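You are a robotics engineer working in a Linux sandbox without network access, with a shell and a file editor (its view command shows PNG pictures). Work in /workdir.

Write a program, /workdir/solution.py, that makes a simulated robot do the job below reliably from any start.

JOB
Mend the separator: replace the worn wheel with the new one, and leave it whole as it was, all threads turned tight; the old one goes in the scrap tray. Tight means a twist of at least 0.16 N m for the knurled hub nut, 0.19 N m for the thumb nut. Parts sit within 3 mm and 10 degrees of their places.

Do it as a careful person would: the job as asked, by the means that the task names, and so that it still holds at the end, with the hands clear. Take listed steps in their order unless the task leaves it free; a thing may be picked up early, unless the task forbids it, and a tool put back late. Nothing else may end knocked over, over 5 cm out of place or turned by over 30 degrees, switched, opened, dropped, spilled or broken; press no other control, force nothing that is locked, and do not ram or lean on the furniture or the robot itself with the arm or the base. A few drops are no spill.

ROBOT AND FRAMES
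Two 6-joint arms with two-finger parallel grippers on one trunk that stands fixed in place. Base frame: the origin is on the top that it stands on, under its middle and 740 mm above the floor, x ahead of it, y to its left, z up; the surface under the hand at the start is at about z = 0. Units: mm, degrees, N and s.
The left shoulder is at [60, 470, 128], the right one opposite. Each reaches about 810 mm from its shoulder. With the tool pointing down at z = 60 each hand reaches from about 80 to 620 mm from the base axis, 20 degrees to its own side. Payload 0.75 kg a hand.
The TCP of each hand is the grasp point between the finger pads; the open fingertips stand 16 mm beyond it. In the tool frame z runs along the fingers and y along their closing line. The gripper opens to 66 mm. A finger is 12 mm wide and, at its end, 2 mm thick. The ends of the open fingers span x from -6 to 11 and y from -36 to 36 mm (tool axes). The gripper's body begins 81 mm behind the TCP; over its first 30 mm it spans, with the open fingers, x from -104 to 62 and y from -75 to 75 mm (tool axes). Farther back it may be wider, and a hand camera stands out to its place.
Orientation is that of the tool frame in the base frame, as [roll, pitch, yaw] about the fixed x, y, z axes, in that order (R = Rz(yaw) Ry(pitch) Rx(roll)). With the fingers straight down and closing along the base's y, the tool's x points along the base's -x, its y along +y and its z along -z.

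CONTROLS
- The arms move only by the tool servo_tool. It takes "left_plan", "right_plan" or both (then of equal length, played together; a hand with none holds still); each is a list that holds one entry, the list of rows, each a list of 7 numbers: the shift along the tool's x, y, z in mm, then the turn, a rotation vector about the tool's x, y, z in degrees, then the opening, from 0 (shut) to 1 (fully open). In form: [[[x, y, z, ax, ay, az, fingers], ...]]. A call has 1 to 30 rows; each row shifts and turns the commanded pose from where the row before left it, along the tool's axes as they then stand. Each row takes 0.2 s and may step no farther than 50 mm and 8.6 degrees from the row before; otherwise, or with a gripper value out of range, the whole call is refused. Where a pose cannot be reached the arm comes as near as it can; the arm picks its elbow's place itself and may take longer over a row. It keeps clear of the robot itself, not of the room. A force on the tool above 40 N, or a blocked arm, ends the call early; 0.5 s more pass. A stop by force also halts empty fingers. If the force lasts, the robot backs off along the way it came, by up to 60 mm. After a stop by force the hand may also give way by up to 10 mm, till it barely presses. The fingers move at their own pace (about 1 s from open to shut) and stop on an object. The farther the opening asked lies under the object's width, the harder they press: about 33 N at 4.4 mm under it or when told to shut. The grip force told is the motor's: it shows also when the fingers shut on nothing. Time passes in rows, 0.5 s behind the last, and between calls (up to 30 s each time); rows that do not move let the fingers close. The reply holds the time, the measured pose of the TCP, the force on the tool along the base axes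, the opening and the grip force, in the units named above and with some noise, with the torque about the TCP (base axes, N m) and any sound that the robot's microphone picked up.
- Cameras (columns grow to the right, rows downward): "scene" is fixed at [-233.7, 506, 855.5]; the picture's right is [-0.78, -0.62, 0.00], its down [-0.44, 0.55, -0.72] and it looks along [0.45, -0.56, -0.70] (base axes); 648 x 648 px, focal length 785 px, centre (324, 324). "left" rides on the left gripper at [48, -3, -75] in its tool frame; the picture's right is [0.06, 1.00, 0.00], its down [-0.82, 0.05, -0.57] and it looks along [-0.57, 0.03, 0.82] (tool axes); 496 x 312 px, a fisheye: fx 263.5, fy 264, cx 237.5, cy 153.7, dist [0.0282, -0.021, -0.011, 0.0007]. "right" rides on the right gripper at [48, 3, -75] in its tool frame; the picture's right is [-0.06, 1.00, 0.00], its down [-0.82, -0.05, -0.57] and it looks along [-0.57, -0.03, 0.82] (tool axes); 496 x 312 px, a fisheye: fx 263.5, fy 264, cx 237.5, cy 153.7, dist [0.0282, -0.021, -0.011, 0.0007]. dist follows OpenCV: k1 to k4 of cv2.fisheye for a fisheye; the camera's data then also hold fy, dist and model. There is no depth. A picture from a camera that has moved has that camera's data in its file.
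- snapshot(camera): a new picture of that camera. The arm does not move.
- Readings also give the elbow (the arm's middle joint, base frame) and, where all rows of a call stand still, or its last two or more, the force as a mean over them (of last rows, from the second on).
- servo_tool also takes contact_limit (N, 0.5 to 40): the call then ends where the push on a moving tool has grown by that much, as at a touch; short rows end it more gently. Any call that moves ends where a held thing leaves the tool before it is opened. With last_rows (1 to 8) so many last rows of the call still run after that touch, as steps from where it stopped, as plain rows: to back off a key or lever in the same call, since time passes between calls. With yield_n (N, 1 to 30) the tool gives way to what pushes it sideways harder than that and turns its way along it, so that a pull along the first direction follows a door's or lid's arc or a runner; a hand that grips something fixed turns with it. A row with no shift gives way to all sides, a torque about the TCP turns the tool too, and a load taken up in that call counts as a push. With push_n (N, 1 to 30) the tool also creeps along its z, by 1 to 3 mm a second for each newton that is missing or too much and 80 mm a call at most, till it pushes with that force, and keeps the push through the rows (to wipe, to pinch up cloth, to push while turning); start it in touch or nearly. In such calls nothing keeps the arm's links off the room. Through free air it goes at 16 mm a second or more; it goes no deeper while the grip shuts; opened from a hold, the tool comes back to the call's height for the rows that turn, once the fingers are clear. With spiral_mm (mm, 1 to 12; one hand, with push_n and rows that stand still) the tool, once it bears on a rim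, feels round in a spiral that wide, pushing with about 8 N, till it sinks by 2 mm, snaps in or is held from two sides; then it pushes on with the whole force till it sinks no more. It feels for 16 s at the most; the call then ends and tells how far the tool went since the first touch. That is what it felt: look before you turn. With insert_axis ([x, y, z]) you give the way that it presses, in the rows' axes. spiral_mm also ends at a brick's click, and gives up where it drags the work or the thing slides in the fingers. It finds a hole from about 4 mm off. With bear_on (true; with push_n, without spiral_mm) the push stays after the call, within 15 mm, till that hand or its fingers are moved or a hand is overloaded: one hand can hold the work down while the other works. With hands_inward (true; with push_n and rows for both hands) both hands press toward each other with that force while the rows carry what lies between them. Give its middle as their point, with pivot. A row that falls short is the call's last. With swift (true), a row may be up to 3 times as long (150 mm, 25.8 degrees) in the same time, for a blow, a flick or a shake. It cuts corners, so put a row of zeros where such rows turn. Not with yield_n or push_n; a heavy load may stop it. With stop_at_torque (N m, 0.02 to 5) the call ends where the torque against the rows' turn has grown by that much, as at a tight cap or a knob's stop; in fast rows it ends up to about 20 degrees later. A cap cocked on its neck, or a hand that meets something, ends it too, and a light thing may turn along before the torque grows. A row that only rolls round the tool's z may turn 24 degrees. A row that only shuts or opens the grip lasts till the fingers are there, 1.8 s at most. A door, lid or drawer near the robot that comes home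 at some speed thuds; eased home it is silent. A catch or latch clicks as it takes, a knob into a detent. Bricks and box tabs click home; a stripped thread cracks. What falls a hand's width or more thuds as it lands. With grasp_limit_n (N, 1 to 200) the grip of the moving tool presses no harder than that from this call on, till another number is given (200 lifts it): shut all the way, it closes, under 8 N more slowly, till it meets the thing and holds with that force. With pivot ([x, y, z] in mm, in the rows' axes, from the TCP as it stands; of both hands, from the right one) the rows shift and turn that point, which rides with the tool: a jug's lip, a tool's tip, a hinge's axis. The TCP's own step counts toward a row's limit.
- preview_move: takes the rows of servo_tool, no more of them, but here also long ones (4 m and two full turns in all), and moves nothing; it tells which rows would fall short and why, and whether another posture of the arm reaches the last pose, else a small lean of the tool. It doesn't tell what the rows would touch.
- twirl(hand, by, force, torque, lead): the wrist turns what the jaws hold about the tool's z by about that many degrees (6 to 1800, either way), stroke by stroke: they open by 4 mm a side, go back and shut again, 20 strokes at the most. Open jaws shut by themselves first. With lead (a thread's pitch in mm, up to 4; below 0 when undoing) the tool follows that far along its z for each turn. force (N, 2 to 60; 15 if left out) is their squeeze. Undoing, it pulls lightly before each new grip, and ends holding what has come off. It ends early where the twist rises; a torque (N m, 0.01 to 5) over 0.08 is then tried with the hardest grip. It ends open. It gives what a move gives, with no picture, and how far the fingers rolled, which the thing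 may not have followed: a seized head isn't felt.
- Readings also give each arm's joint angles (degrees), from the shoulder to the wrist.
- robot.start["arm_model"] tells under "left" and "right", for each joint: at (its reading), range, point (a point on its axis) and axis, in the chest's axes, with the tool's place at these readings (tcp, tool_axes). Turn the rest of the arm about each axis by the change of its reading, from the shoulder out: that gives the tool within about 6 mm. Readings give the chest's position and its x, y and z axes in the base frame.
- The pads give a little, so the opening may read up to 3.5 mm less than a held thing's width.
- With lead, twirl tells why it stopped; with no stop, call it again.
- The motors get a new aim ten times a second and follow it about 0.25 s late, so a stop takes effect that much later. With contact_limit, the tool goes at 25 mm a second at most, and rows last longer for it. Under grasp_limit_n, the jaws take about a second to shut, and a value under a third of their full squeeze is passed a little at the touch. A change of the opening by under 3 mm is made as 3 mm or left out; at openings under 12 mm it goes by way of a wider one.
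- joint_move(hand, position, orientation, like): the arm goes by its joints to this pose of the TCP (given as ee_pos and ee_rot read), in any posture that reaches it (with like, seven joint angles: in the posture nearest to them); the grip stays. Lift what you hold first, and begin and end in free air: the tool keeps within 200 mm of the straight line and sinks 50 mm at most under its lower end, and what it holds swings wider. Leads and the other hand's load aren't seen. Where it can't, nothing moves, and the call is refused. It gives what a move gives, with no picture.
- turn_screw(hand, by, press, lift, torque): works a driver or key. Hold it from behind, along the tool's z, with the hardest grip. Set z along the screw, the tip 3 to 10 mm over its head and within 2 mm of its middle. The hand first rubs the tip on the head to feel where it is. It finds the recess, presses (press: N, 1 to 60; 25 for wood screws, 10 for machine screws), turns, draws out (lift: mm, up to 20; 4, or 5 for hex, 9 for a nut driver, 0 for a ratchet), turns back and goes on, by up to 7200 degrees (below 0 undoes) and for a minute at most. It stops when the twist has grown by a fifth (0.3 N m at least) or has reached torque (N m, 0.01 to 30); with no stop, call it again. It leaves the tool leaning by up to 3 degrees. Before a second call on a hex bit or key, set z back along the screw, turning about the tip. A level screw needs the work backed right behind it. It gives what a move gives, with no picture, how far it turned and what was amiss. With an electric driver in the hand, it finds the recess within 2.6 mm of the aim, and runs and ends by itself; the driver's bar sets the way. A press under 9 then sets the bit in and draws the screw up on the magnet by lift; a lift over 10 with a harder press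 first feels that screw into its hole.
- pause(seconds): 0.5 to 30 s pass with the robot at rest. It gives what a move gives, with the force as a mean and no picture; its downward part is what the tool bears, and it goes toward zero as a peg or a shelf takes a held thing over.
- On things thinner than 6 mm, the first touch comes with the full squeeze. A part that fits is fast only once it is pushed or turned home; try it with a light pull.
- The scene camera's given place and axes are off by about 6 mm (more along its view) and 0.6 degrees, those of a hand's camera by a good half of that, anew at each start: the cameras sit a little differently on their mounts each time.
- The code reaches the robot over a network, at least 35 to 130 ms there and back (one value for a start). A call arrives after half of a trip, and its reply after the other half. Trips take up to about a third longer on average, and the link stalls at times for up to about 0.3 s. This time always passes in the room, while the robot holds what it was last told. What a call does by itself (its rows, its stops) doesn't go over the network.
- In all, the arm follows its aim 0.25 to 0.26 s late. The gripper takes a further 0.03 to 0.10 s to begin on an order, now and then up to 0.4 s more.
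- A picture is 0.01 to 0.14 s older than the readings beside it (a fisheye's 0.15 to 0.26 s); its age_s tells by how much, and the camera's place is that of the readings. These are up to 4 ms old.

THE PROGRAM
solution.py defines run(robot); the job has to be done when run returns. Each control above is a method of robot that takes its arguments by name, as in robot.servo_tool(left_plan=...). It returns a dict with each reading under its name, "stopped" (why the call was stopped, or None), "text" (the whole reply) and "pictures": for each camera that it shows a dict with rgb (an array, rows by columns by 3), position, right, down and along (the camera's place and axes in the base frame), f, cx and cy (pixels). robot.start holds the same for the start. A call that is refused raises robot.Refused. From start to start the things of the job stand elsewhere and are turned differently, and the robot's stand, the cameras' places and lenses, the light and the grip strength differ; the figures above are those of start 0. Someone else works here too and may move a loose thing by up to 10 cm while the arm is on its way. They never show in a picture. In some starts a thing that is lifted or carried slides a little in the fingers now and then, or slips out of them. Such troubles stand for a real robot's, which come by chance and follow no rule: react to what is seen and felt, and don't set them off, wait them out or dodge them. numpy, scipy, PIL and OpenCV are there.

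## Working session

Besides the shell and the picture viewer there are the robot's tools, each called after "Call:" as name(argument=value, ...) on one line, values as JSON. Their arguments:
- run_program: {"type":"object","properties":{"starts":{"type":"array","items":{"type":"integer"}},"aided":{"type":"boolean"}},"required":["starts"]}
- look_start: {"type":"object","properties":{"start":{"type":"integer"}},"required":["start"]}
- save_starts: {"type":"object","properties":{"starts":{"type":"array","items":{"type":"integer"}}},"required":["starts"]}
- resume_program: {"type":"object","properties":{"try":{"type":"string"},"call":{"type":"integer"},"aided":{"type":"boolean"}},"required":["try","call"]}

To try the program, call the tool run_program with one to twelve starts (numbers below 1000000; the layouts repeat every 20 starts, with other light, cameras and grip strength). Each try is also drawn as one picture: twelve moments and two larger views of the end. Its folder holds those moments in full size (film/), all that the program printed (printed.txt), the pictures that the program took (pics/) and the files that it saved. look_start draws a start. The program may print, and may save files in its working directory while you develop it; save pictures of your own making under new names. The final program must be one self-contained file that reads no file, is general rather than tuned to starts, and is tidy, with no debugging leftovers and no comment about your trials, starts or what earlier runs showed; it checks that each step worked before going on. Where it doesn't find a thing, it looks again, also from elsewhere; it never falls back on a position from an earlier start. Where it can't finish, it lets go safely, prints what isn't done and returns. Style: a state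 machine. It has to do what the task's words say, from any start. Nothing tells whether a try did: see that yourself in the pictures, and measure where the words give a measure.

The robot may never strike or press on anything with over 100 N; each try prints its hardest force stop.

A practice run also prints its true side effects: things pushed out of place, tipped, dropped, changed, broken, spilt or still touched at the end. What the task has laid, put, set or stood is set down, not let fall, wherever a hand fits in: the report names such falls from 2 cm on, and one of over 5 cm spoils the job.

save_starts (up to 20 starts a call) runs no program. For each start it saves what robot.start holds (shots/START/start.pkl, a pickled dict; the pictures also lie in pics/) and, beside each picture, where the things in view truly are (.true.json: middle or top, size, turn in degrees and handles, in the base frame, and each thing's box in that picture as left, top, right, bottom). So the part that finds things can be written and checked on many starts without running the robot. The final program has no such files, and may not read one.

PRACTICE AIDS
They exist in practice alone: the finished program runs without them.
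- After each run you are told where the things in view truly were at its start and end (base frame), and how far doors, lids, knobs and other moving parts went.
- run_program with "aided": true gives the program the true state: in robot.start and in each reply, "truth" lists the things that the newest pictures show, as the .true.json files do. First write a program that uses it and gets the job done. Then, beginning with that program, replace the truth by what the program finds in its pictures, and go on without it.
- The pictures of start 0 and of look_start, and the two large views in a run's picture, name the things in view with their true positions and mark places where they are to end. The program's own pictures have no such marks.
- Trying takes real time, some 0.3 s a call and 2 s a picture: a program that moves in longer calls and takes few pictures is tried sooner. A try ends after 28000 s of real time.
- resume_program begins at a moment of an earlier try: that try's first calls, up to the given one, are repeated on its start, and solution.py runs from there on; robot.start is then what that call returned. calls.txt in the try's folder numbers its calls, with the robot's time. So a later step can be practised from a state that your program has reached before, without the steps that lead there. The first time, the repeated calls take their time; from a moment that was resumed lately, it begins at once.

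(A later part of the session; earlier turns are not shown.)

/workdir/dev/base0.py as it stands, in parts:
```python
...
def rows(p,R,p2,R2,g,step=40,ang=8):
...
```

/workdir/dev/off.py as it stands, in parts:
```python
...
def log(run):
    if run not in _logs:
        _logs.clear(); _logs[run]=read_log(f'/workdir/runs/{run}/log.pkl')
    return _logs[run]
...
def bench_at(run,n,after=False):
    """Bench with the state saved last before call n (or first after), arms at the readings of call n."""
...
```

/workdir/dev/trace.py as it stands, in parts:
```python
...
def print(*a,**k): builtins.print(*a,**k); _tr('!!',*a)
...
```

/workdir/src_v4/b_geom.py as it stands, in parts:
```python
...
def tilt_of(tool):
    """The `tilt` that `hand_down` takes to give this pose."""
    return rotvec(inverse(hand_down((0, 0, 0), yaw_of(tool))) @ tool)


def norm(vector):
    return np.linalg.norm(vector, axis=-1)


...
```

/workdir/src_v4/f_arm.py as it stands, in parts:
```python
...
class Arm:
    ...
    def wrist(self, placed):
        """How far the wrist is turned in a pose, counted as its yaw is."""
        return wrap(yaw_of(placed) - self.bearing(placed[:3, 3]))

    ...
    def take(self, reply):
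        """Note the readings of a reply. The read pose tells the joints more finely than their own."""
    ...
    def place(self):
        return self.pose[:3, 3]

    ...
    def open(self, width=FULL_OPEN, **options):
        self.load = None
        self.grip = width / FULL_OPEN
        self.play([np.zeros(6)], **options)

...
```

```bash
cd /workdir && grep -n -B22 -A14 "screw_down: stopped" runs/017_start61/trace.txt | cut -c1-220; echo ------; grep -n -B12 -A12 "fingers missed" runs/017_start64/trace.txt | cut -c1-250; echo -----; grep -n -B14 -A24 "no clear way" runs/017_start66/trace.txt | cut -c1-250
```

```text
272-   seated wheel guard -> -0.38380306613557025 T[331.,59.]z112y-90t0 sup 0.97 d[0.6,-0.4,-0.4,-0.2,-1.1,-0.1]
273-== fetch [right thumb nut] call 457 t 990 cpu 151
274-   sight [460] left right thumb nut -> [202.7,15.8,-2.,165.2,0.] T[230.,175.]z0y-178t0 T[211.,19.]z0y-167t0 sup 0.85 d[-0.2,-0.4,-0.9,-0.,-0.,0.]
275-   lower [462] tcp [201.6,15.4,20.2] w -122 op 37.5 F [-0.2,-0.1,0.8] Mz 0.01 err [-0.5,-0.6,-0.3,-0.2,0.1,0.2]
276-   settle [463] err [0.1,0.,-0.9,-0.,-0.1,0.1]
277-   shut [464] tcp [202.6,16.5,19.6] w -122 op 24.8 F [-0.6,2.8,0.6] Mz 0.01 sq 32.9
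278-== put_on [right thumb nut] call 465 t 1010 cpu 152
279-   grip [469] True off [0.7,0.2,19.8] at [323.8,2.9,147.8,104.7,3.2] T[230.,175.]z0y-178t0 T[332.,7.]z146y132t1 sup 0.93 d[0.,-0.6,1.7,-3.,-0.6,-0.]
280-   settle [475] err [-0.6,1.1,-0.4,0.7,0.8,-0.1]
281-   [476 servo_tool] stopped in row 2 (left hand): it sank and bears again, or is held from two sides; the commanded pose is now the measured one
282-   push 8 {'spiral_mm': 3} [476] tcp [321.9,3.4,143.4] w 165 op 24.8 F [0.8,-1.9,4.2] Mz -0.02 load [321.7,3.6,123.5] STOP
283-== start_thread [right thumb nut] call 476 t 1043 cpu 153
284-   roll -330 [477] tcp [321.6,3.6,141.2] w -165 op 24.5 F [-1.6,1.5,4.7] Mz 0.07
285-   nudge [0.,0.,4.5] [478] tcp [321.6,3.6,141.2] w -165 op 24.5 F [-1.3,2.7,-0.5] Mz 0.07
286-   nudge [0,0,2] [479] tcp [321.6,3.5,141.2] w -165 op 24.5 F [-1.6,3.7,-0.8] Mz 0.07
287-   nudge [0,0,2] [480] tcp [321.6,3.5,141.2] w -165 op 24.5 F [-0.1,2.1,-2.7] Mz 0.06
288-   nudge [0,0,2] [481] tcp [321.6,3.5,141.2] w -165 op 24.5 F [-0.7,2.1,-5.5] Mz 0.09
289-   nudge [0,0,2] [482] tcp [321.7,3.5,141.1] w -165 op 24.5 F [-0.9,2.7,-5.9] Mz 0.07
290-   nudge [0,0,2] [483] tcp [321.7,3.5,141.1] w -165 op 24.5 F [-1.4,2.,-8.] Mz 0.06
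291-   nudge [0.,0.,-14.5] [484] tcp [321.6,3.6,141.1] w -165 op 24.5 F [2.1,-3.1,9.7] Mz 0.04
292-== screw_down [right thumb nut] call 484 t 1054 cpu 154
293-   [487 servo_tool] stopped in row 3 (left hand): the force on the tool passed its limit at 40 N (the readings are from after the stop); the commanded pose is now the measured one
294:!! screw_down: stopped in row 3 (left hand): the force on the tool passed its limit at 40 N (the readings are from after the stop); the commanded pose is now the measured one
295-== recover [right thumb nut] call 487 t 1061 cpu 154
296-== screw_down [right thumb nut] call 488 t 1063 cpu 154
297-   lower [490] tcp [323.3,5.4,145.6] w 165 op 36.6 F [2.9,-4.6,1.4] Mz 0.02 err [-0.1,0.4,1.,0.1,0.,0.2]
298-   shut [491] tcp [321.5,5.,145.6] w 165 op 25.1 F [2.4,-3.7,0.6] Mz 0.02 sq 11.5
299-   roll -330 [492] tcp [321.3,4.5,144.8] w -164 op 24.8 F [0.9,-4.4,-1.] Mz 0.03
300-   shut [499] tcp [320.9,6.6,142.3] w 164 op 24.8 F [1.6,-3.,2.6] Mz 0.04 sq 11.6
301-   roll -330 [500] tcp [320.8,5.2,141.5] w -166 op 24.8 F [1.8,-6.,0.3] Mz 0.03
302-   shut [504] tcp [321.6,3.8,143.] w 165 op 24.5 F [-1.3,-1.,0.3] Mz -0.01 sq 11.5
303-   roll -330 [505] tcp [321.7,3.8,142.3] w -164 op 24.5 F [1.2,-4.9,2.4] Mz 0.04
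304-   shut [509] tcp [321.5,5.3,141.2] w 165 op 24.8 F [1.,-1.8,0.1] Mz 0.00 sq 12.3
305-   roll -330 [510] tcp [320.8,5.,140.] w -165 op 24.8 F [1.9,-4.3,5.] Mz 0.07
306-   shut [514] tcp [321.4,4.6,139.9] w 165 op 24.8 F [-2.2,1.7,0.2] Mz -0.01 sq 11.6
307-   roll -330 [515] tcp [321.2,4.3,139.] w -165 op 24.5 F [-2.1,2.5,0.] Mz 0.06
308-   shut [519] tcp [321.5,4.9,139.3] w 165 op 24.8 F [-0.7,-2.6,1.2] Mz -0.03 sq 11.8
------
147-!! put_on: the new wheel has slipped out of the fingers
148-== recover [new wheel] call 276 t 557 cpu 55
149-== find [new wheel] call 278 t 560 cpu 55
150-   likely [280] new wheel -> ['[246.3,143.1,26.6,-1.4,139.8]', '[248.7,142.8,23.2,0.,173.2]'] T[260.,142.]z-14y-160t140  cpu 57
151-   pinpoint [286] new wheel [246.3,143.1,26.6,-1.4,139.8] -> [245.7,143.1,25.6,-3.2,141.1] T[260.,142.]z-14y-160t140 ['0.27', '0.26', '0.34', '0.36', '0.51', '0.51', '0.31', '0.36', '0.29', '0.28', '0.41', '0.42', '0.80', '0.79', '0.81', '0.79', 
152-   note new wheel astray
153-== fetch [new wheel] call 286 t 579 cpu 66
154-   sight [290] right new wheel -> [246.4,143.4,26.1,-3.6,140.2] T[260.,142.]z-14y-160t140 sup 0.69 d[-0.7,-1.1,0.5,-0.3,-0.8,-0.3]
155-   note new wheel astray
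156-   lower [292] tcp [245.1,142.6,30.7] w 66 op 65.6 F [-2.1,-4.7,-0.1] Mz -0.03 err [0.9,1.8,-3.5,0.1,0.3,0.1]
157-   settle [297] err [0.6,2.9,3.6,0.2,0.8,0.]
158-   shut [298] tcp [240.3,148.2,45.6] w 66 op 14.0 F [0.5,2.6,5.3] Mz 0.01 sq 33.3
159:!! fetch: the fingers missed the new wheel
160-== recover [new wheel] call 298 t 613 cpu 68
161-== find [new wheel] call 300 t 618 cpu 68
162-   likely [304] new wheel -> ['[255.1,156.6,25.9,94.1,139.2]', '[257.6,158.1,22.2,-0.,175.4]'] T[257.,151.]z-13y152t139  cpu 73
163-   pinpoint [310] new wheel [255.1,156.6,25.9,94.1,139.2] -> [255.5,156.8,24.1,83.7,139.8] T[257.,151.]z-13y152t139 ['0.26', '0.27', '0.35', '0.49', '0.50', '0.50', '0.29', '0.32', '0.29', '0.24', '0.41', '0.20', '0.80', '0.80', '0.81', '0.81', '
164-   note new wheel astray
165-== fetch [new wheel] call 310 t 648 cpu 83
166-   sight [312] left new wheel -> [256.4,158.1,24.5,83.3,139.1] T[257.,151.]z-13y152t139 sup 0.73 d[-0.6,-0.2,0.5,-0.6,0.5,-0.]
167-   note new wheel astray
168-   lower [314] tcp [242.,156.8,29.1] w 82 op 66.0 F [-5.2,0.8,7.2] Mz 0.15 err [-4.,0.4,-2.2,0.4,-0.2,-0.3]
169-   settle [318] err [0.2,-0.1,0.4,0.,0.7,0.]
170-   shut [319] tcp [246.3,156.5,31.7] w 83 op 55.2 F [-1.4,1.6,-0.5] Mz 0.02 sq 33.0
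171-== park [new wheel] call 320 t 671 cpu 84
-----
286-== find [right thumb nut] call 504 t 1202 cpu 277
287-   seated right thumb nut -> None T[213.,181.]z0y-164t0 T[343.,-108.]z0y-134t180 sup 0.08 d[-0.,-0.,-0.6,0.,-0.2,-0.] | sup 0.09 d[-0.,0.,-1.5,-0.,0.,-0.] | sup 0.05 d[-0.,0.1,-0.9,-0.2,-0.1,-0.] | sup 0.08 d[0.,-0.2,2.,0.4,0.1,-0.]
288-   seated right thumb nut -> None T[213.,181.]z0y-164t0 T[343.,-108.]z0y-134t180 sup 0.13 d[-0.1,0.,0.6,-0.4,-0.3,0.] | sup 0.12 d[-0.1,0.1,-2.9,-0.5,-0.3,0.] | sup 0.04 d[0.1,0.,-0.5,0.,0.2,0.] | sup 0.10 d[0.1,-0.1,2.4,0.3,0.6,-0.]
289-   likely [510] right thumb nut -> ['[358.4,-99.7,-0.1,0.,0.]', '[359.6,-101.,15.7,-0.,178.8]', '[357.7,-93.5,4.,0.1,24.7]', '[363.5,-106.1,10.2,-33.6,76.2]'] T[213.,181.]z0y-164t0 T[343.,-108.]z0y-134t180  cpu 294
290-   pinpoint [514] right thumb nut [358.4,-99.7,-0.1,0.,0.] -> [359.9,-100.2,16.3,0.,177.7] T[213.,181.]z0y-164t0 T[343.,-108.]z0y-134t180 ['0.87', '0.72', '1.00', '0.98', '0.62', '0.57', '0.47', '0.58', '0.55', '0.58', '0.56', '0.54', '0.57', '0.
291-   note right thumb nut astray
292-== fetch [right thumb nut] call 514 t 1238 cpu 302
293-   sight [516] left right thumb nut -> [360.7,-100.6,16.1,-18.,179.1] T[213.,181.]z0y-164t0 T[343.,-108.]z0y-134t180 sup 0.88 d[0.7,-0.3,-0.2,1.2,-2.6,0.1]
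294-   note right thumb nut astray
295-   lower [518] tcp [353.2,-102.1,20.] w 44 op 37.0 F [-1.7,4.9,0.8] Mz 0.06 err [-0.4,-1.8,2.2,-0.1,-0.1,-0.6]
296-   settle [523] err [-1.,0.2,2.4,-0.1,-0.3,-0.]
297-   shut [524] tcp [354.8,-96.1,19.8] w 46 op 24.9 F [-4.1,6.,8.4] Mz 0.06 sq 33.5
298-== park [right thumb nut] call 525 t 1264 cpu 303
299-   spot [201.9,99.2,13.9,-92.1,96.] rest [201.9,99.1,12.3,-92.1,90.]
300:!! park: there is no clear way to [202.  96.  43.]
301-== recover [right thumb nut] call 525 t 1264 cpu 308
302-== park [right thumb nut] call 526 t 1271 cpu 308
303-   spot [181.9,159.2,13.9,-92.1,96.] rest [181.9,159.1,12.3,-92.1,90.]
304-   [527 servo_tool] stopped in row 17 (left hand): the held thing left the tool; the commanded pose is now the measured one
305-!! park: the right thumb nut has slipped out of the fingers
306-== recover [right thumb nut] call 528 t 1279 cpu 311
307-== find [right thumb nut] call 530 t 1283 cpu 311
308-   likely [532] right thumb nut -> ['[224.2,185.9,-0.4,0.,0.]', '[229.4,53.,-0.8,0.,0.]', '[229.7,53.1,15.7,0.,176.9]', '[231.4,47.2,4.2,-2.6,27.1]'] T[213.,181.]z0y-164t0 T[217.,48.]z0y-170t180  cpu 321
309-   pinpoint [538] right thumb nut [224.2,185.9,-0.4,0.,0.] -> [224.3,186.9,-0.6,0.,0.] T[213.,181.]z0y-164t0 T[217.,48.]z0y-170t180 ['1.00', '1.00', '0.99', '0.98', '0.90', '0.91', '0.58', '0.50', '0.51', '0.47', '0.44', '0.50', '0.46', '0.50', '
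310-== fetch [right thumb nut] call 538 t 1312 cpu 334
311-   sight [541] left right thumb nut -> [224.4,187.7,-0.3,0.,0.] T[213.,181.]z0y-164t0 T[217.,48.]z0y-170t180 sup 0.95 d[0.1,-0.3,0.3,0.1,-0.1,-0.]
312-   lower [543] tcp [225.3,186.6,22.6] w -105 op 37.0 F [0.3,0.1,0.8] Mz -0.02 err [1.4,-0.9,0.4,-0.2,-0.4,-0.2]
313-   settle [544] err [-0.2,0.2,-0.6,-0.1,-0.,0.1]
314-   shut [545] tcp [223.1,188.5,21.2] w -105 op 24.9 F [0.,-1.1,3.2] Mz -0.06 sq 33.1
315-== put_on [right thumb nut] call 546 t 1342 cpu 336
316-   grip [549] True off [1.1,0.1,21.4] at [342.5,14.,143.5,-88.5,0.3] T[330.,7.]z143y108t0 T[217.,48.]z0y-170t180 sup 0.97 d[0.,-0.3,0.3,-1.5,-0.5,-0.] | sup 0.97 d[-0.1,0.,0.1,-0.5,-0.1,0.]
317-   settle [553] err [-0.2,0.3,0.7,0.5,0.4,0.]
318-   [554 servo_tool] stopped in row 2 (left hand): it sank and bears again, or is held from two sides; the commanded pose is now the measured one
319-   push 8 {'spiral_mm': 3} [554] tcp [344.1,11.6,144.6] w 164 op 24.1 F [-0.5,-0.6,0.6] Mz 0.02 load [344.4,10.7,123.1] STOP
320-== start_thread [right thumb nut] call 554 t 1368 cpu 338
321-   roll -329 [555] tcp [345.5,12.8,143.3] w -164 op 24.1 F [-2.5,3.2,4.4] Mz 0.02
322-   nudge [0.,0.,4.5] [556] tcp [345.5,12.9,143.2] w -165 op 24.1 F [-1.2,2.5,0.2] Mz 0.03
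323-   nudge [0,0,2] [557] tcp [345.5,12.8,143.2] w -164 op 24.1 F [-0.9,2.5,-0.5] Mz 0.03
324-   nudge [0,0,2] [558] tcp [345.4,12.8,143.2] w -165 op 24.1 F [-1.1,2.4,-3.7] Mz 0.06
```

```bash
cd /workdir && cat > /tmp/t2.py <<'E'
from off import *
run=sys.argv[1]; L=log(run); a0,a1=int(sys.argv[2]),int(sys.argv[3])
for n in range(a0,a1+1):
    name,kw,r=L[n]
    if 'left_ee_pos' in r:
        b=bench_at(run,n); a=b.left; rows=np.array(kw.get('left_plan',[[[0]*7]])[0])
        print(n,r['t'],name,len(rows),rows[:,:6].sum(0).round(1),round(rows[-1,6]*66,1),{k:v for k,v in kw.items() if 'plan' not in k},'tcp',a.place.round(1),'tilt',tilt_of(a.pose).round(1),'w',round(a.wrist(a.pose)),'F',r['left_wrist_force'],'M',r['left_moment'],'op',r['left_opening'],r['left_joint angles'],(r['stopped'] or '')[:60],[l for l in r['text'].split('\n') if 'hardest' in l or 'heard' in l])
E
dev/py /tmp/t2.py 017_start61 483 491; grep -n "screw_down: st" runs/014_start12/trace.txt
```

```text
483 1053.3 servo_tool 1 [-0.1 -0.1 -2.  -0.  -0.  -0. ] 0.0 {} tcp [321.7   3.5 141.1] tilt [ 1.8 -2.5 -0. ] w -165 F [-1.4, 2.0, -8.0] M [-0.17, -0.15, 0.06] op 24.5 [60.7, 43.5, 0.0, 40.1, -1.6, 99.2, -164.6]  []
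484 1054.5 servo_tool 3 [-0.1  0.4 14.6 -0.  -0.  -0. ] 0.0 {} tcp [321.6   3.6 141.1] tilt [ 1.5 -1.3 -0. ] w -165 F [2.1, -3.1, 9.7] M [0.11, 0.05, 0.04] op 24.5 [60.8, 42.0, 0.0, 42.9, -1.6, 96.7, -164.7]  []
485 1056.4 servo_tool 1 [0. 0. 0. 0. 0. 0.] 36.5 {} tcp [322.    2.5 140.4] tilt [ 1.4 -1.  -0. ] w -165 F [1.6, -3.3, 1.1] M [0.03, 0.01, 0.02] op 36.6 [60.7, 41.9, 0.0, 43.1, -1.6, 96.3, -164.7]  []
486 1059.8 servo_tool 14 [   0.     0.     0.     0.     0.  -329.9] 36.5 {} tcp [311.5 -17.  135.6] tilt [0.5 1.2 0. ] w 163 F [11.0, -27.0, -5.1] M [-0.32, -0.04, -0.76] op 37.5 [62.4, 42.8, 0.0, 42.5, -0.7, 93.4, 162.7]  []
487 1061.0 servo_tool 5 [-19.7 -13.8 -11.2  -0.8  -0.8   0.5] 36.5 {} tcp [312.5 -17.6 134.9] tilt [0.6 1.8 0. ] w 163 F [0.9, -3.0, 1.5] M [0.02, 0.02, -0.07] op 36.6 [62.3, 42.5, 0.0, 43.2, -0.5, 92.5, 162.8] stopped in row 3 (left hand): the force on the tool passed i ['stops so far: 1, the hardest at 40 N']
488 1063.2 servo_tool 8 [  0.3  -0.6 -40.7   0.    0.2  -0.1] 36.5 {} tcp [310.2 -14.8 179.4] tilt [0.5 1.7 0. ] w 163 F [-2.0, 5.5, -1.9] M [-0.04, -0.01, -0.04] op 36.6 [62.3, 44.1, 0.0, 31.7, -0.5, 102.5, 162.9]  ['stops so far: 1, the hardest at 40 N']
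489 1064.5 servo_tool 3 [-19.3 -15.8   2.7  -0.2  -1.1  -4.2] 37.5 {} tcp [323.8   4.2 165.1] tilt [-0.  -0.1  0. ] w 165 F [3.1, -5.1, 0.6] M [0.02, 0.01, 0.03] op 36.6 [60.1, 41.3, 0.0, 39.5, -0.5, 99.3, 165.2]  ['stops so far: 1, the hardest at 40 N']
490 1066.6 servo_tool 7 [-0.7  0.5 20.5  0.   0.1  0.3] 37.5 {'contact_limit': 12} tcp [323.3   5.4 145.6] tilt [ 0.  -0.1 -0. ] w 165 F [2.9, -4.6, 1.4] M [0.06, -0.04, 0.02] op 36.6 [60.1, 40.0, 0.0, 45.6, -0.5, 94.5, 165.2]  ['stops so far: 1, the hardest at 40 N']
491 1068.2 servo_tool 2 [0. 0. 0. 0. 0. 0.] 0.0 {'grasp_limit_n': 14} tcp [321.5   5.  145.6] tilt [-0.1 -0.1  0. ] w 165 F [2.4, -3.7, 0.6] M [-0.01, -0.02, 0.02] op 25.1 [60.3, 39.9, 0.0, 45.7, -0.5, 94.5, 165.0]  ['stops so far: 1, the hardest at 40 N']
326:!! screw_down: stopped in row 7 (left hand): the force on the tool passed its limit at 54 N (the readings are from after the stop); the commanded pose is now the measured one
```

```bash
cd /workdir && sed -n 305,330p runs/014_start12/trace.txt | cut -c1-200; grep -n "screw_down\]\|^== screw_down" runs/014_start12/trace.txt | head; cat runs/016_start41/printed.txt
```

```text
   nudge [0.,0.,4.5] [499] tcp [342.8,117.5,143.9] w -165 op 24.1 F [-0.2,2.2,-0.1] Mz 0.08
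   nudge [0,0,2] [500] tcp [342.8,117.5,143.9] w -165 op 24.1 F [0.5,0.1,-2.4] Mz 0.02
   nudge [0,0,2] [501] tcp [342.8,117.5,143.8] w -165 op 24.1 F [1.,-0.5,-4.6] Mz 0.05
   nudge [0,0,2] [502] tcp [342.8,117.5,143.9] w -165 op 24.1 F [1.1,-1.,-6.4] Mz 0.05
   nudge [0,0,2] [503] tcp [342.8,117.4,143.9] w -165 op 24.1 F [0.9,-1.,-8.8] Mz 0.02
   nudge [0,0,2] [504] tcp [342.8,117.4,143.9] w -165 op 24.1 F [1.3,-2.,-11.1] Mz 0.06
   nudge [0.,0.,-14.5] [505] tcp [342.8,117.5,143.9] w -165 op 24.1 F [-1.3,1.5,9.9] Mz 0.06
== screw_down [left thumb nut] call 505 t 1086 cpu 107
   shut [510] tcp [341.4,119.5,144.5] w 164 op 24.7 F [-2.9,3.,1.4] Mz 0.05 sq 11.8
   roll -330 [511] tcp [340.9,118.7,143.4] w -165 op 24.7 F [-1.1,4.1,3.5] Mz 0.04
   shut [515] tcp [341.4,119.6,144.7] w 165 op 24.7 F [-1.4,1.1,-0.6] Mz -0.02 sq 11.9
   roll -330 [516] tcp [340.7,118.9,144.4] w -164 op 24.7 F [0.6,0.1,0.7] Mz 0.04
   shut [523] tcp [341.8,118.9,143.6] w 164 op 24.7 F [-0.5,-0.6,0.] Mz 0.05 sq 13.3
   roll -330 [524] tcp [341.5,118.5,143.2] w -166 op 24.7 F [-0.3,-1.3,0.] Mz 0.03
   shut [528] tcp [341.2,119.7,142.1] w 165 op 24.7 F [1.3,-1.8,3.1] Mz 0.00 sq 11.4
   roll -330 [529] tcp [340.7,118.9,141.5] w -164 op 24.7 F [1.8,-3.5,0.2] Mz 0.00
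   shut [533] tcp [341.1,119.5,141.2] w 165 op 24.7 F [-0.4,0.9,-0.2] Mz 0.01 sq 11.7
   roll -330 [534] tcp [340.6,118.7,140.9] w -164 op 24.7 F [-1.5,0.8,-0.3] Mz 0.06
   shut [540] tcp [341.1,119.8,137.] w 164 op 24.7 F [1.4,-1.8,0.4] Mz 0.04 sq 11.8
   roll -330 [541] tcp [357.,124.3,137.1] w -109 op 13.3 F [1.4,-1.4,0.3] Mz 0.00 STOP
   [543 servo_tool] stopped in row 7 (left hand): the force on the tool passed its limit at 54 N (the readings are from after the stop); the commanded pose is now the measured one
!! screw_down: stopped in row 7 (left hand): the force on the tool passed its limit at 54 N (the readings are from after the stop); the commanded pose is now the measured one
== recover [left thumb nut] call 543 t 1166 cpu 107
== screw_down [left thumb nut] call 544 t 1168 cpu 107
   lower [546] tcp [340.2,118.1,138.8] w 165 op 36.8 F [-0.6,0.3,0.7] Mz -0.05 err [-0.6,-1.1,-0.7,-0.2,0.1,-0.3]
   shut [548] tcp [340.9,120.,139.3] w 165 op 25.0 F [-2.5,3.3,-0.5] Mz 0.01 sq 11.3
215:== screw_down [hub nut] call 340 t 759 cpu 99
267:== screw_down [right thumb nut] call 426 t 932 cpu 104
312:== screw_down [left thumb nut] call 505 t 1086 cpu 107
328:== screw_down [left thumb nut] call 544 t 1168 cpu 107
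lift_off: the fingers missed the spacer collar
screw_down: stopped in row 3 (left hand): the force on the tool passed its limit at 53 N (the readings are from after the stop); the commanded pose is now the measured one
The separator is mended.
```

```bash
cd /workdir && cat > /tmp/t3.py <<'E'
from off import *
import re
for run in sorted(r.split('/')[1] for r in glob.glob('runs/017_*')+glob.glob('runs/014_*')):
    L=log(run); st=[(int(m[3]),m[1],m[2]) for m in (re.match(r'== (\w+) \[(.*)\] call (\d+)',l) for l in open(f'runs/{run}/trace.txt')) if m]
    out=[]
    for (n0,name,part),(n1,_,_) in zip(st,st[1:]):
        if name in('screw_down','unscrew') and 'thumb' in part:
            b=bench_at(run,n0+1); a=b.left; zs=[]; sh=[]; lat=[]
            for n in range(n0+1,n1+1):
                nm,kw,r=L[n]
                if 'left_plan' not in kw: continue
                before=a.place; a.take(r); rows=np.array(kw['left_plan'][0])
                if abs(rows[:,5].sum())>100 and abs(rows[:,:3]).sum()<1e-6:
                    (zs if rows[-1,6]>0 else sh).append(a.place[2]); lat.append(norm((a.place-before)[:2]))
            if zs and sh: out.append(f'{name[:2]} open {zs[0]:.0f}/{min(zs):.0f} shut {min(sh):.0f} lat {max(lat):.1f}')
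    print(run,' | '.join(out))
E
dev/py /tmp/t3.py
```

```text
014_start10 un open 141/140 shut 140 lat 1.8 | un open 141/138 shut 140 lat 2.2 | sc open 137/137 shut 140 lat 1.4 | sc open 141/139 shut 140 lat 2.2
014_start12 un open 137/137 shut 141 lat 1.9 | un open 140/140 shut 141 lat 1.8 | sc open 135/135 shut 139 lat 1.7 | sc open 139/139 shut 137 lat 23.6
014_start14 un open 142/139 shut 140 lat 1.8 | un open 145/140 shut 140 lat 1.6 | sc open 137/137 shut 139 lat 2.6 | sc open 139/139 shut 140 lat 5.3
014_start16 un open 141/141 shut 141 lat 3.0 | un open 139/139 shut 140 lat 1.6 | sc open 136/136 shut 140 lat 1.7 | sc open 137/137 shut 138 lat 1.9
014_start17 un open 139/139 shut 139 lat 2.0 | un open 143/140 shut 142 lat 1.6 | sc open 135/135 shut 137 lat 1.8 | sc open 139/139 shut 140 lat 1.4
014_start19 un open 143/142 shut 142 lat 1.5 | un open 142/141 shut 141 lat 1.2 | sc open 135/135 shut 139 lat 7.8 | sc open 141/141 shut 141 lat 2.0
014_start2 un open 138/138 shut 138 lat 1.4 | un open 147/141 shut 141 lat 1.7 | sc open 136/136 shut 139 lat 2.1 | sc open 139/139 shut 140 lat 1.2
014_start3 un open 139/139 shut 139 lat 1.5 | un open 139/139 shut 142 lat 3.4 | sc open 136/136 shut 139 lat 2.5 | sc open 141/140 shut 140 lat 1.6
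014_start4 un open 142/140 shut 141 lat 2.0 | un open 140/135 shut 141 lat 1.2 | sc open 135/135 shut 138 lat 1.7 | sc open 139/139 shut 139 lat 4.3
014_start6 un open 136/136 shut 139 lat 2.1 | un open 140/140 shut 139 lat 1.1 | sc open 136/136 shut 140 lat 1.8 | sc open 138/138 shut 138 lat 1.2
014_start7 un open 135/135 shut 139 lat 1.2 | un open 135/135 shut 138 lat 1.9 | sc open 139/139 shut 140 lat 2.2 | sc open 140/139 shut 140 lat 1.4
014_start8 un open 143/141 shut 141 lat 2.1 | un open 141/141 shut 141 lat 1.8 | sc open 135/135 shut 139 lat 5.4 | sc open 137/137 shut 141 lat 3.2
017_start60 un open 140/140 shut 140 lat 1.9 | un open 139/139 shut 139 lat 1.5 | sc open 137/137 shut 138 lat 3.0 | sc open 142/140 shut 139 lat 1.3
017_start61 un open 137/137 shut 138 lat 0.9 | un open 136/136 shut 137 lat 5.4 | sc open 146/140 shut 139 lat 2.3 | sc open 138/138 shut 139 lat 1.6
017_start62 un open 142/139 shut 140 lat 1.3 | un open 139/139 shut 138 lat 1.9 | sc open 140/140 shut 138 lat 2.1 | sc open 140/140 shut 140 lat 1.3
017_start63 un open 140/140 shut 140 lat 1.4 | un open 140/140 shut 139 lat 1.7 | sc open 135/135 shut 140 lat 1.6 | sc open 140/140 shut 140 lat 1.8
017_start64 un open 141/141 shut 140 lat 1.7 | un open 139/139 shut 139 lat 1.0
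017_start65 un open 140/140 shut 140 lat 1.6 | un open 140/139 shut 140 lat 1.4 | sc open 138/138 shut 139 lat 1.8 | sc open 138/138 shut 139 lat 1.5
017_start66 un open 141/140 shut 141 lat 1.5 | un open 141/141 shut 139 lat 2.0 | sc open 136/136 shut 139 lat 2.6 | sc open 140/140 shut 139 lat 1.6
017_start67 un open 140/140 shut 140 lat 1.8 | un open 144/140 shut 140 lat 1.1 | sc open 137/137 shut 140 lat 2.0
017_start68 un open 143/140 shut 140 lat 1.2 | un open 141/140 shut 142 lat 1.2 | sc open 137/137 shut 140 lat 2.4 | sc open 134/134 shut 140 lat 1.8
017_start69 un open 142/141 shut 141 lat 1.7 | un open 144/137 shut 139 lat 1.7 | sc open 136/136 shut 141 lat 2.8 | sc open 139/139 shut 140 lat 2.1
017_start70 un open 142/140 shut 140 lat 1.7 | un open 142/139 shut 140 lat 1.8
017_start71 un open 142/141 shut 140 lat 1.2 | un open 139/139 shut 140 lat 1.6 | sc open 137/137 shut 139 lat 1.6 | sc open 140/140 shut 141 lat 2.7
```

```bash
cd /workdir && grep -n -B8 -A14 "missed the spacer" runs/015_start26/trace.txt | cut -c1-220; grep -h -A5 "^== lift_off \[spacer" runs/01[457]*/trace.txt | grep "shut" | cut -c1-100 | awk '{print $4,$8}' | tr '\n' ' '
```

```text
118-   spot [261.3,207.2,0.,115.5,0.] rest [261.3,207.2,0.,115.5,0.]
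119-   grip [198] True off [0.8,0.1,21.6] at [261.1,204.3,22.9,115.4,1.1] T[251.,199.]z22y178t3 sup 0.56 d[0.7,0.4,1.6,-0.9,0.2,-0.] | sup 0.55 d[0.4,0.2,0.8,-0.5,0.4,0.]
120-   lower [199] tcp [260.9,206.6,21.3] w -82 op 28.2 F [-0.9,0.5,1.2] Mz -0.01 load [261.4,206.5,-0.3] STOP err [-0.4,-0.8,7.4,-0.2,-0.3,0.]
121-   sight [202] left hub nut -> [260.5,206.,-0.8,115.5,0.] T[251.,200.]z0y178t0 sup 0.85 d[0.1,-0.6,-0.8,-0.1,-0.1,-0.] | col[90.7,28.3]
122-== lift_off [spacer collar] call 202 t 454 cpu 89
123-   lower [204] tcp [342.7,65.3,90.2] w -4 op 37.1 F [0.6,0.4,0.3] Mz 0.05 err [0.2,0.2,-0.8,0.,0.1,0.3]
124-   settle [204] err [0.2,0.2,-0.8,0.,0.1,0.3]
125-   shut [205] tcp [343.,65.8,88.1] w -4 op 28.2 F [-1.,0.,0.9] Mz -0.28 sq 32.9
126:!! lift_off: the fingers missed the spacer collar
127-== recover [spacer collar] call 205 t 463 cpu 90
128-== find [spacer collar] call 207 t 467 cpu 91
129-   seated spacer collar -> 2.1292698669110734 T[330.,60.]z72y-88t0 sup 0.73 d[-0.8,0.4,-2.4,-0.4,-0.6,-0.] | sup 0.73 d[-0.9,0.4,-6.2,-0.4,-0.6,-0.] | sup 0.75 d[-1.,0.4,-9.9,-0.5,-0.6,-0.] | sup 0.19 d[0.1,0.1,-0.4,
130-== lift_off [spacer collar] call 209 t 470 cpu 91
131-   lower [211] tcp [342.5,63.8,88.2] w -4 op 37.1 F [1.,-0.6,1.] Mz 0.08 err [-0.1,-1.3,-2.8,0.,0.,0.2]
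132-   settle [213] err [0.2,-0.5,0.2,0.6,0.2,-0.1]
133-   shut [214] tcp [343.5,65.,91.2] w -4 op 22.4 F [-1.6,1.4,0.6] Mz 0.00 sq 33.2
134-== draw_off [spacer collar] call 214 t 480 cpu 92
135-== park [spacer collar] call 215 t 482 cpu 92
136-   spot [181.3,187.2,0.,59.9,0.] rest [181.3,187.2,0.,59.9,0.]
137-   grip [217] True off [2.3,0.1,19.2] at [182.6,184.3,26.,59.6,1.3] T[172.,180.]z27y-26t1 sup 0.90 d[0.6,0.1,-0.,0.3,-0.7,0.] | sup 0.88 d[0.6,0.1,0.,0.,-0.3,-0.]
138-   lower [218] tcp [185.4,184.4,18.2] w 66 op 22.4 F [1.,-0.3,0.4] Mz -0.04 load [183.1,184.2,-1.] STOP err [1.1,-2.9,6.7,-0.6,-0.4,-0.4]
139-   sight [221] left spacer collar -> [181.7,184.4,-0.5,59.9,0.] T[172.,180.]z0y-26t0 sup 0.85 d[-0.3,0.2,-0.5,0.1,-0.1,0.] | col[93.5,-61.9]
140-== lift_off [worn wheel] call 221 t 494 cpu 94
[331.5,56.8,91.5] 23.8 [344.2,65.9,91.] 23.8 [336.,56.3,90.8] 23.8 [238.5,59.4,89.3] 23.8 [339.1,62.4,90.] 23.7 [328.8,64.3,91.4] 23.8 [330.8,55.5,89.8] 23.7 [333.2,55.7,91.] 24.0 [329.,60.3,91.9] 23.7 [343.4,66.9,91.1] 23.8 [337.5,61.2,92.5] 23.8 [332.4,56.8,90.1] 23.8 [282.8,60.8,90.4] 23.0 [325.8,54.1,89.3] 22.8 [329.5,52.5,90.2] 22.9 [333.2,52.6,91.8] 23.0 [327.5,58.3,93.] 22.8 [232.,53.5,91.1] 22.9 [231.8,53.8,95.2] 22.2 [343.,65.8,88.1] 28.2 [343.5,65.,91.2] 22.4 [337.5,58.5,91.2] 23.0 [332.5,54.,92.2] 22.6 [289.9,60.2,91.7] 22.9 [241.4,69.2,90.5] 22.9 [237.5,56.8,91.9] 22.8 [284.9,60.6,91.6] 23.0 [324.6,52.6,91.] 22.9 [328.7,51.3,92.6] 22.7 [333.8,53.,91.] 23.0 [325.5,58.2,90.6] 22.8 [229.5,53.4,90.6] 22.8 [342.9,67.,90.] 22.7 [334.,59.3,88.9] 22.4 [330.9,54.5,89.9] 22.9 [335.1,64.2,90.4] 23.1 [332.1,53.5,92.] 22.9 [337.9,63.2,89.1] 23.0 
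```

```bash
cd /workdir && ls src dev && wc -l src/* && ls runs | tail -30
```

```text
dev:
base0.py
build.py
bundle0.py
drops.py
ed.py
edge0.py
fall.py
fall_test.py
falls.pkl
finger0.py
hooks.py
kin0.py
leaf.pkl
lib.py
lib_v1.py
mont.py
moved_test.py
off.py
pin_test.py
plan_test.py
py
trace.py
util.py
x1.py
x2.py
x3.py
x_common.py

src:
a_head.py
b_geom.py
c_shape.py
d_parts.py
e_vision.py
f_arm.py
g_bench.py
h_job.py
   15 src/a_head.py
  109 src/b_geom.py
  128 src/c_shape.py
  197 src/d_parts.py
  236 src/e_vision.py
  315 src/f_arm.py
  486 src/g_bench.py
  452 src/h_job.py
 1938 total
015_start26
015_start27
015_start28
015_start33
015_start35
015_start36
016_start40
016_start41
016_start42
016_start43
016_start44
016_start45
016_start46
016_start47
016_start48
016_start49
016_start50
016_start51
017_start60
017_start61
017_start62
017_start63
017_start64
017_start65
017_start66
017_start67
017_start68
017_start69
017_start70
017_start71
```

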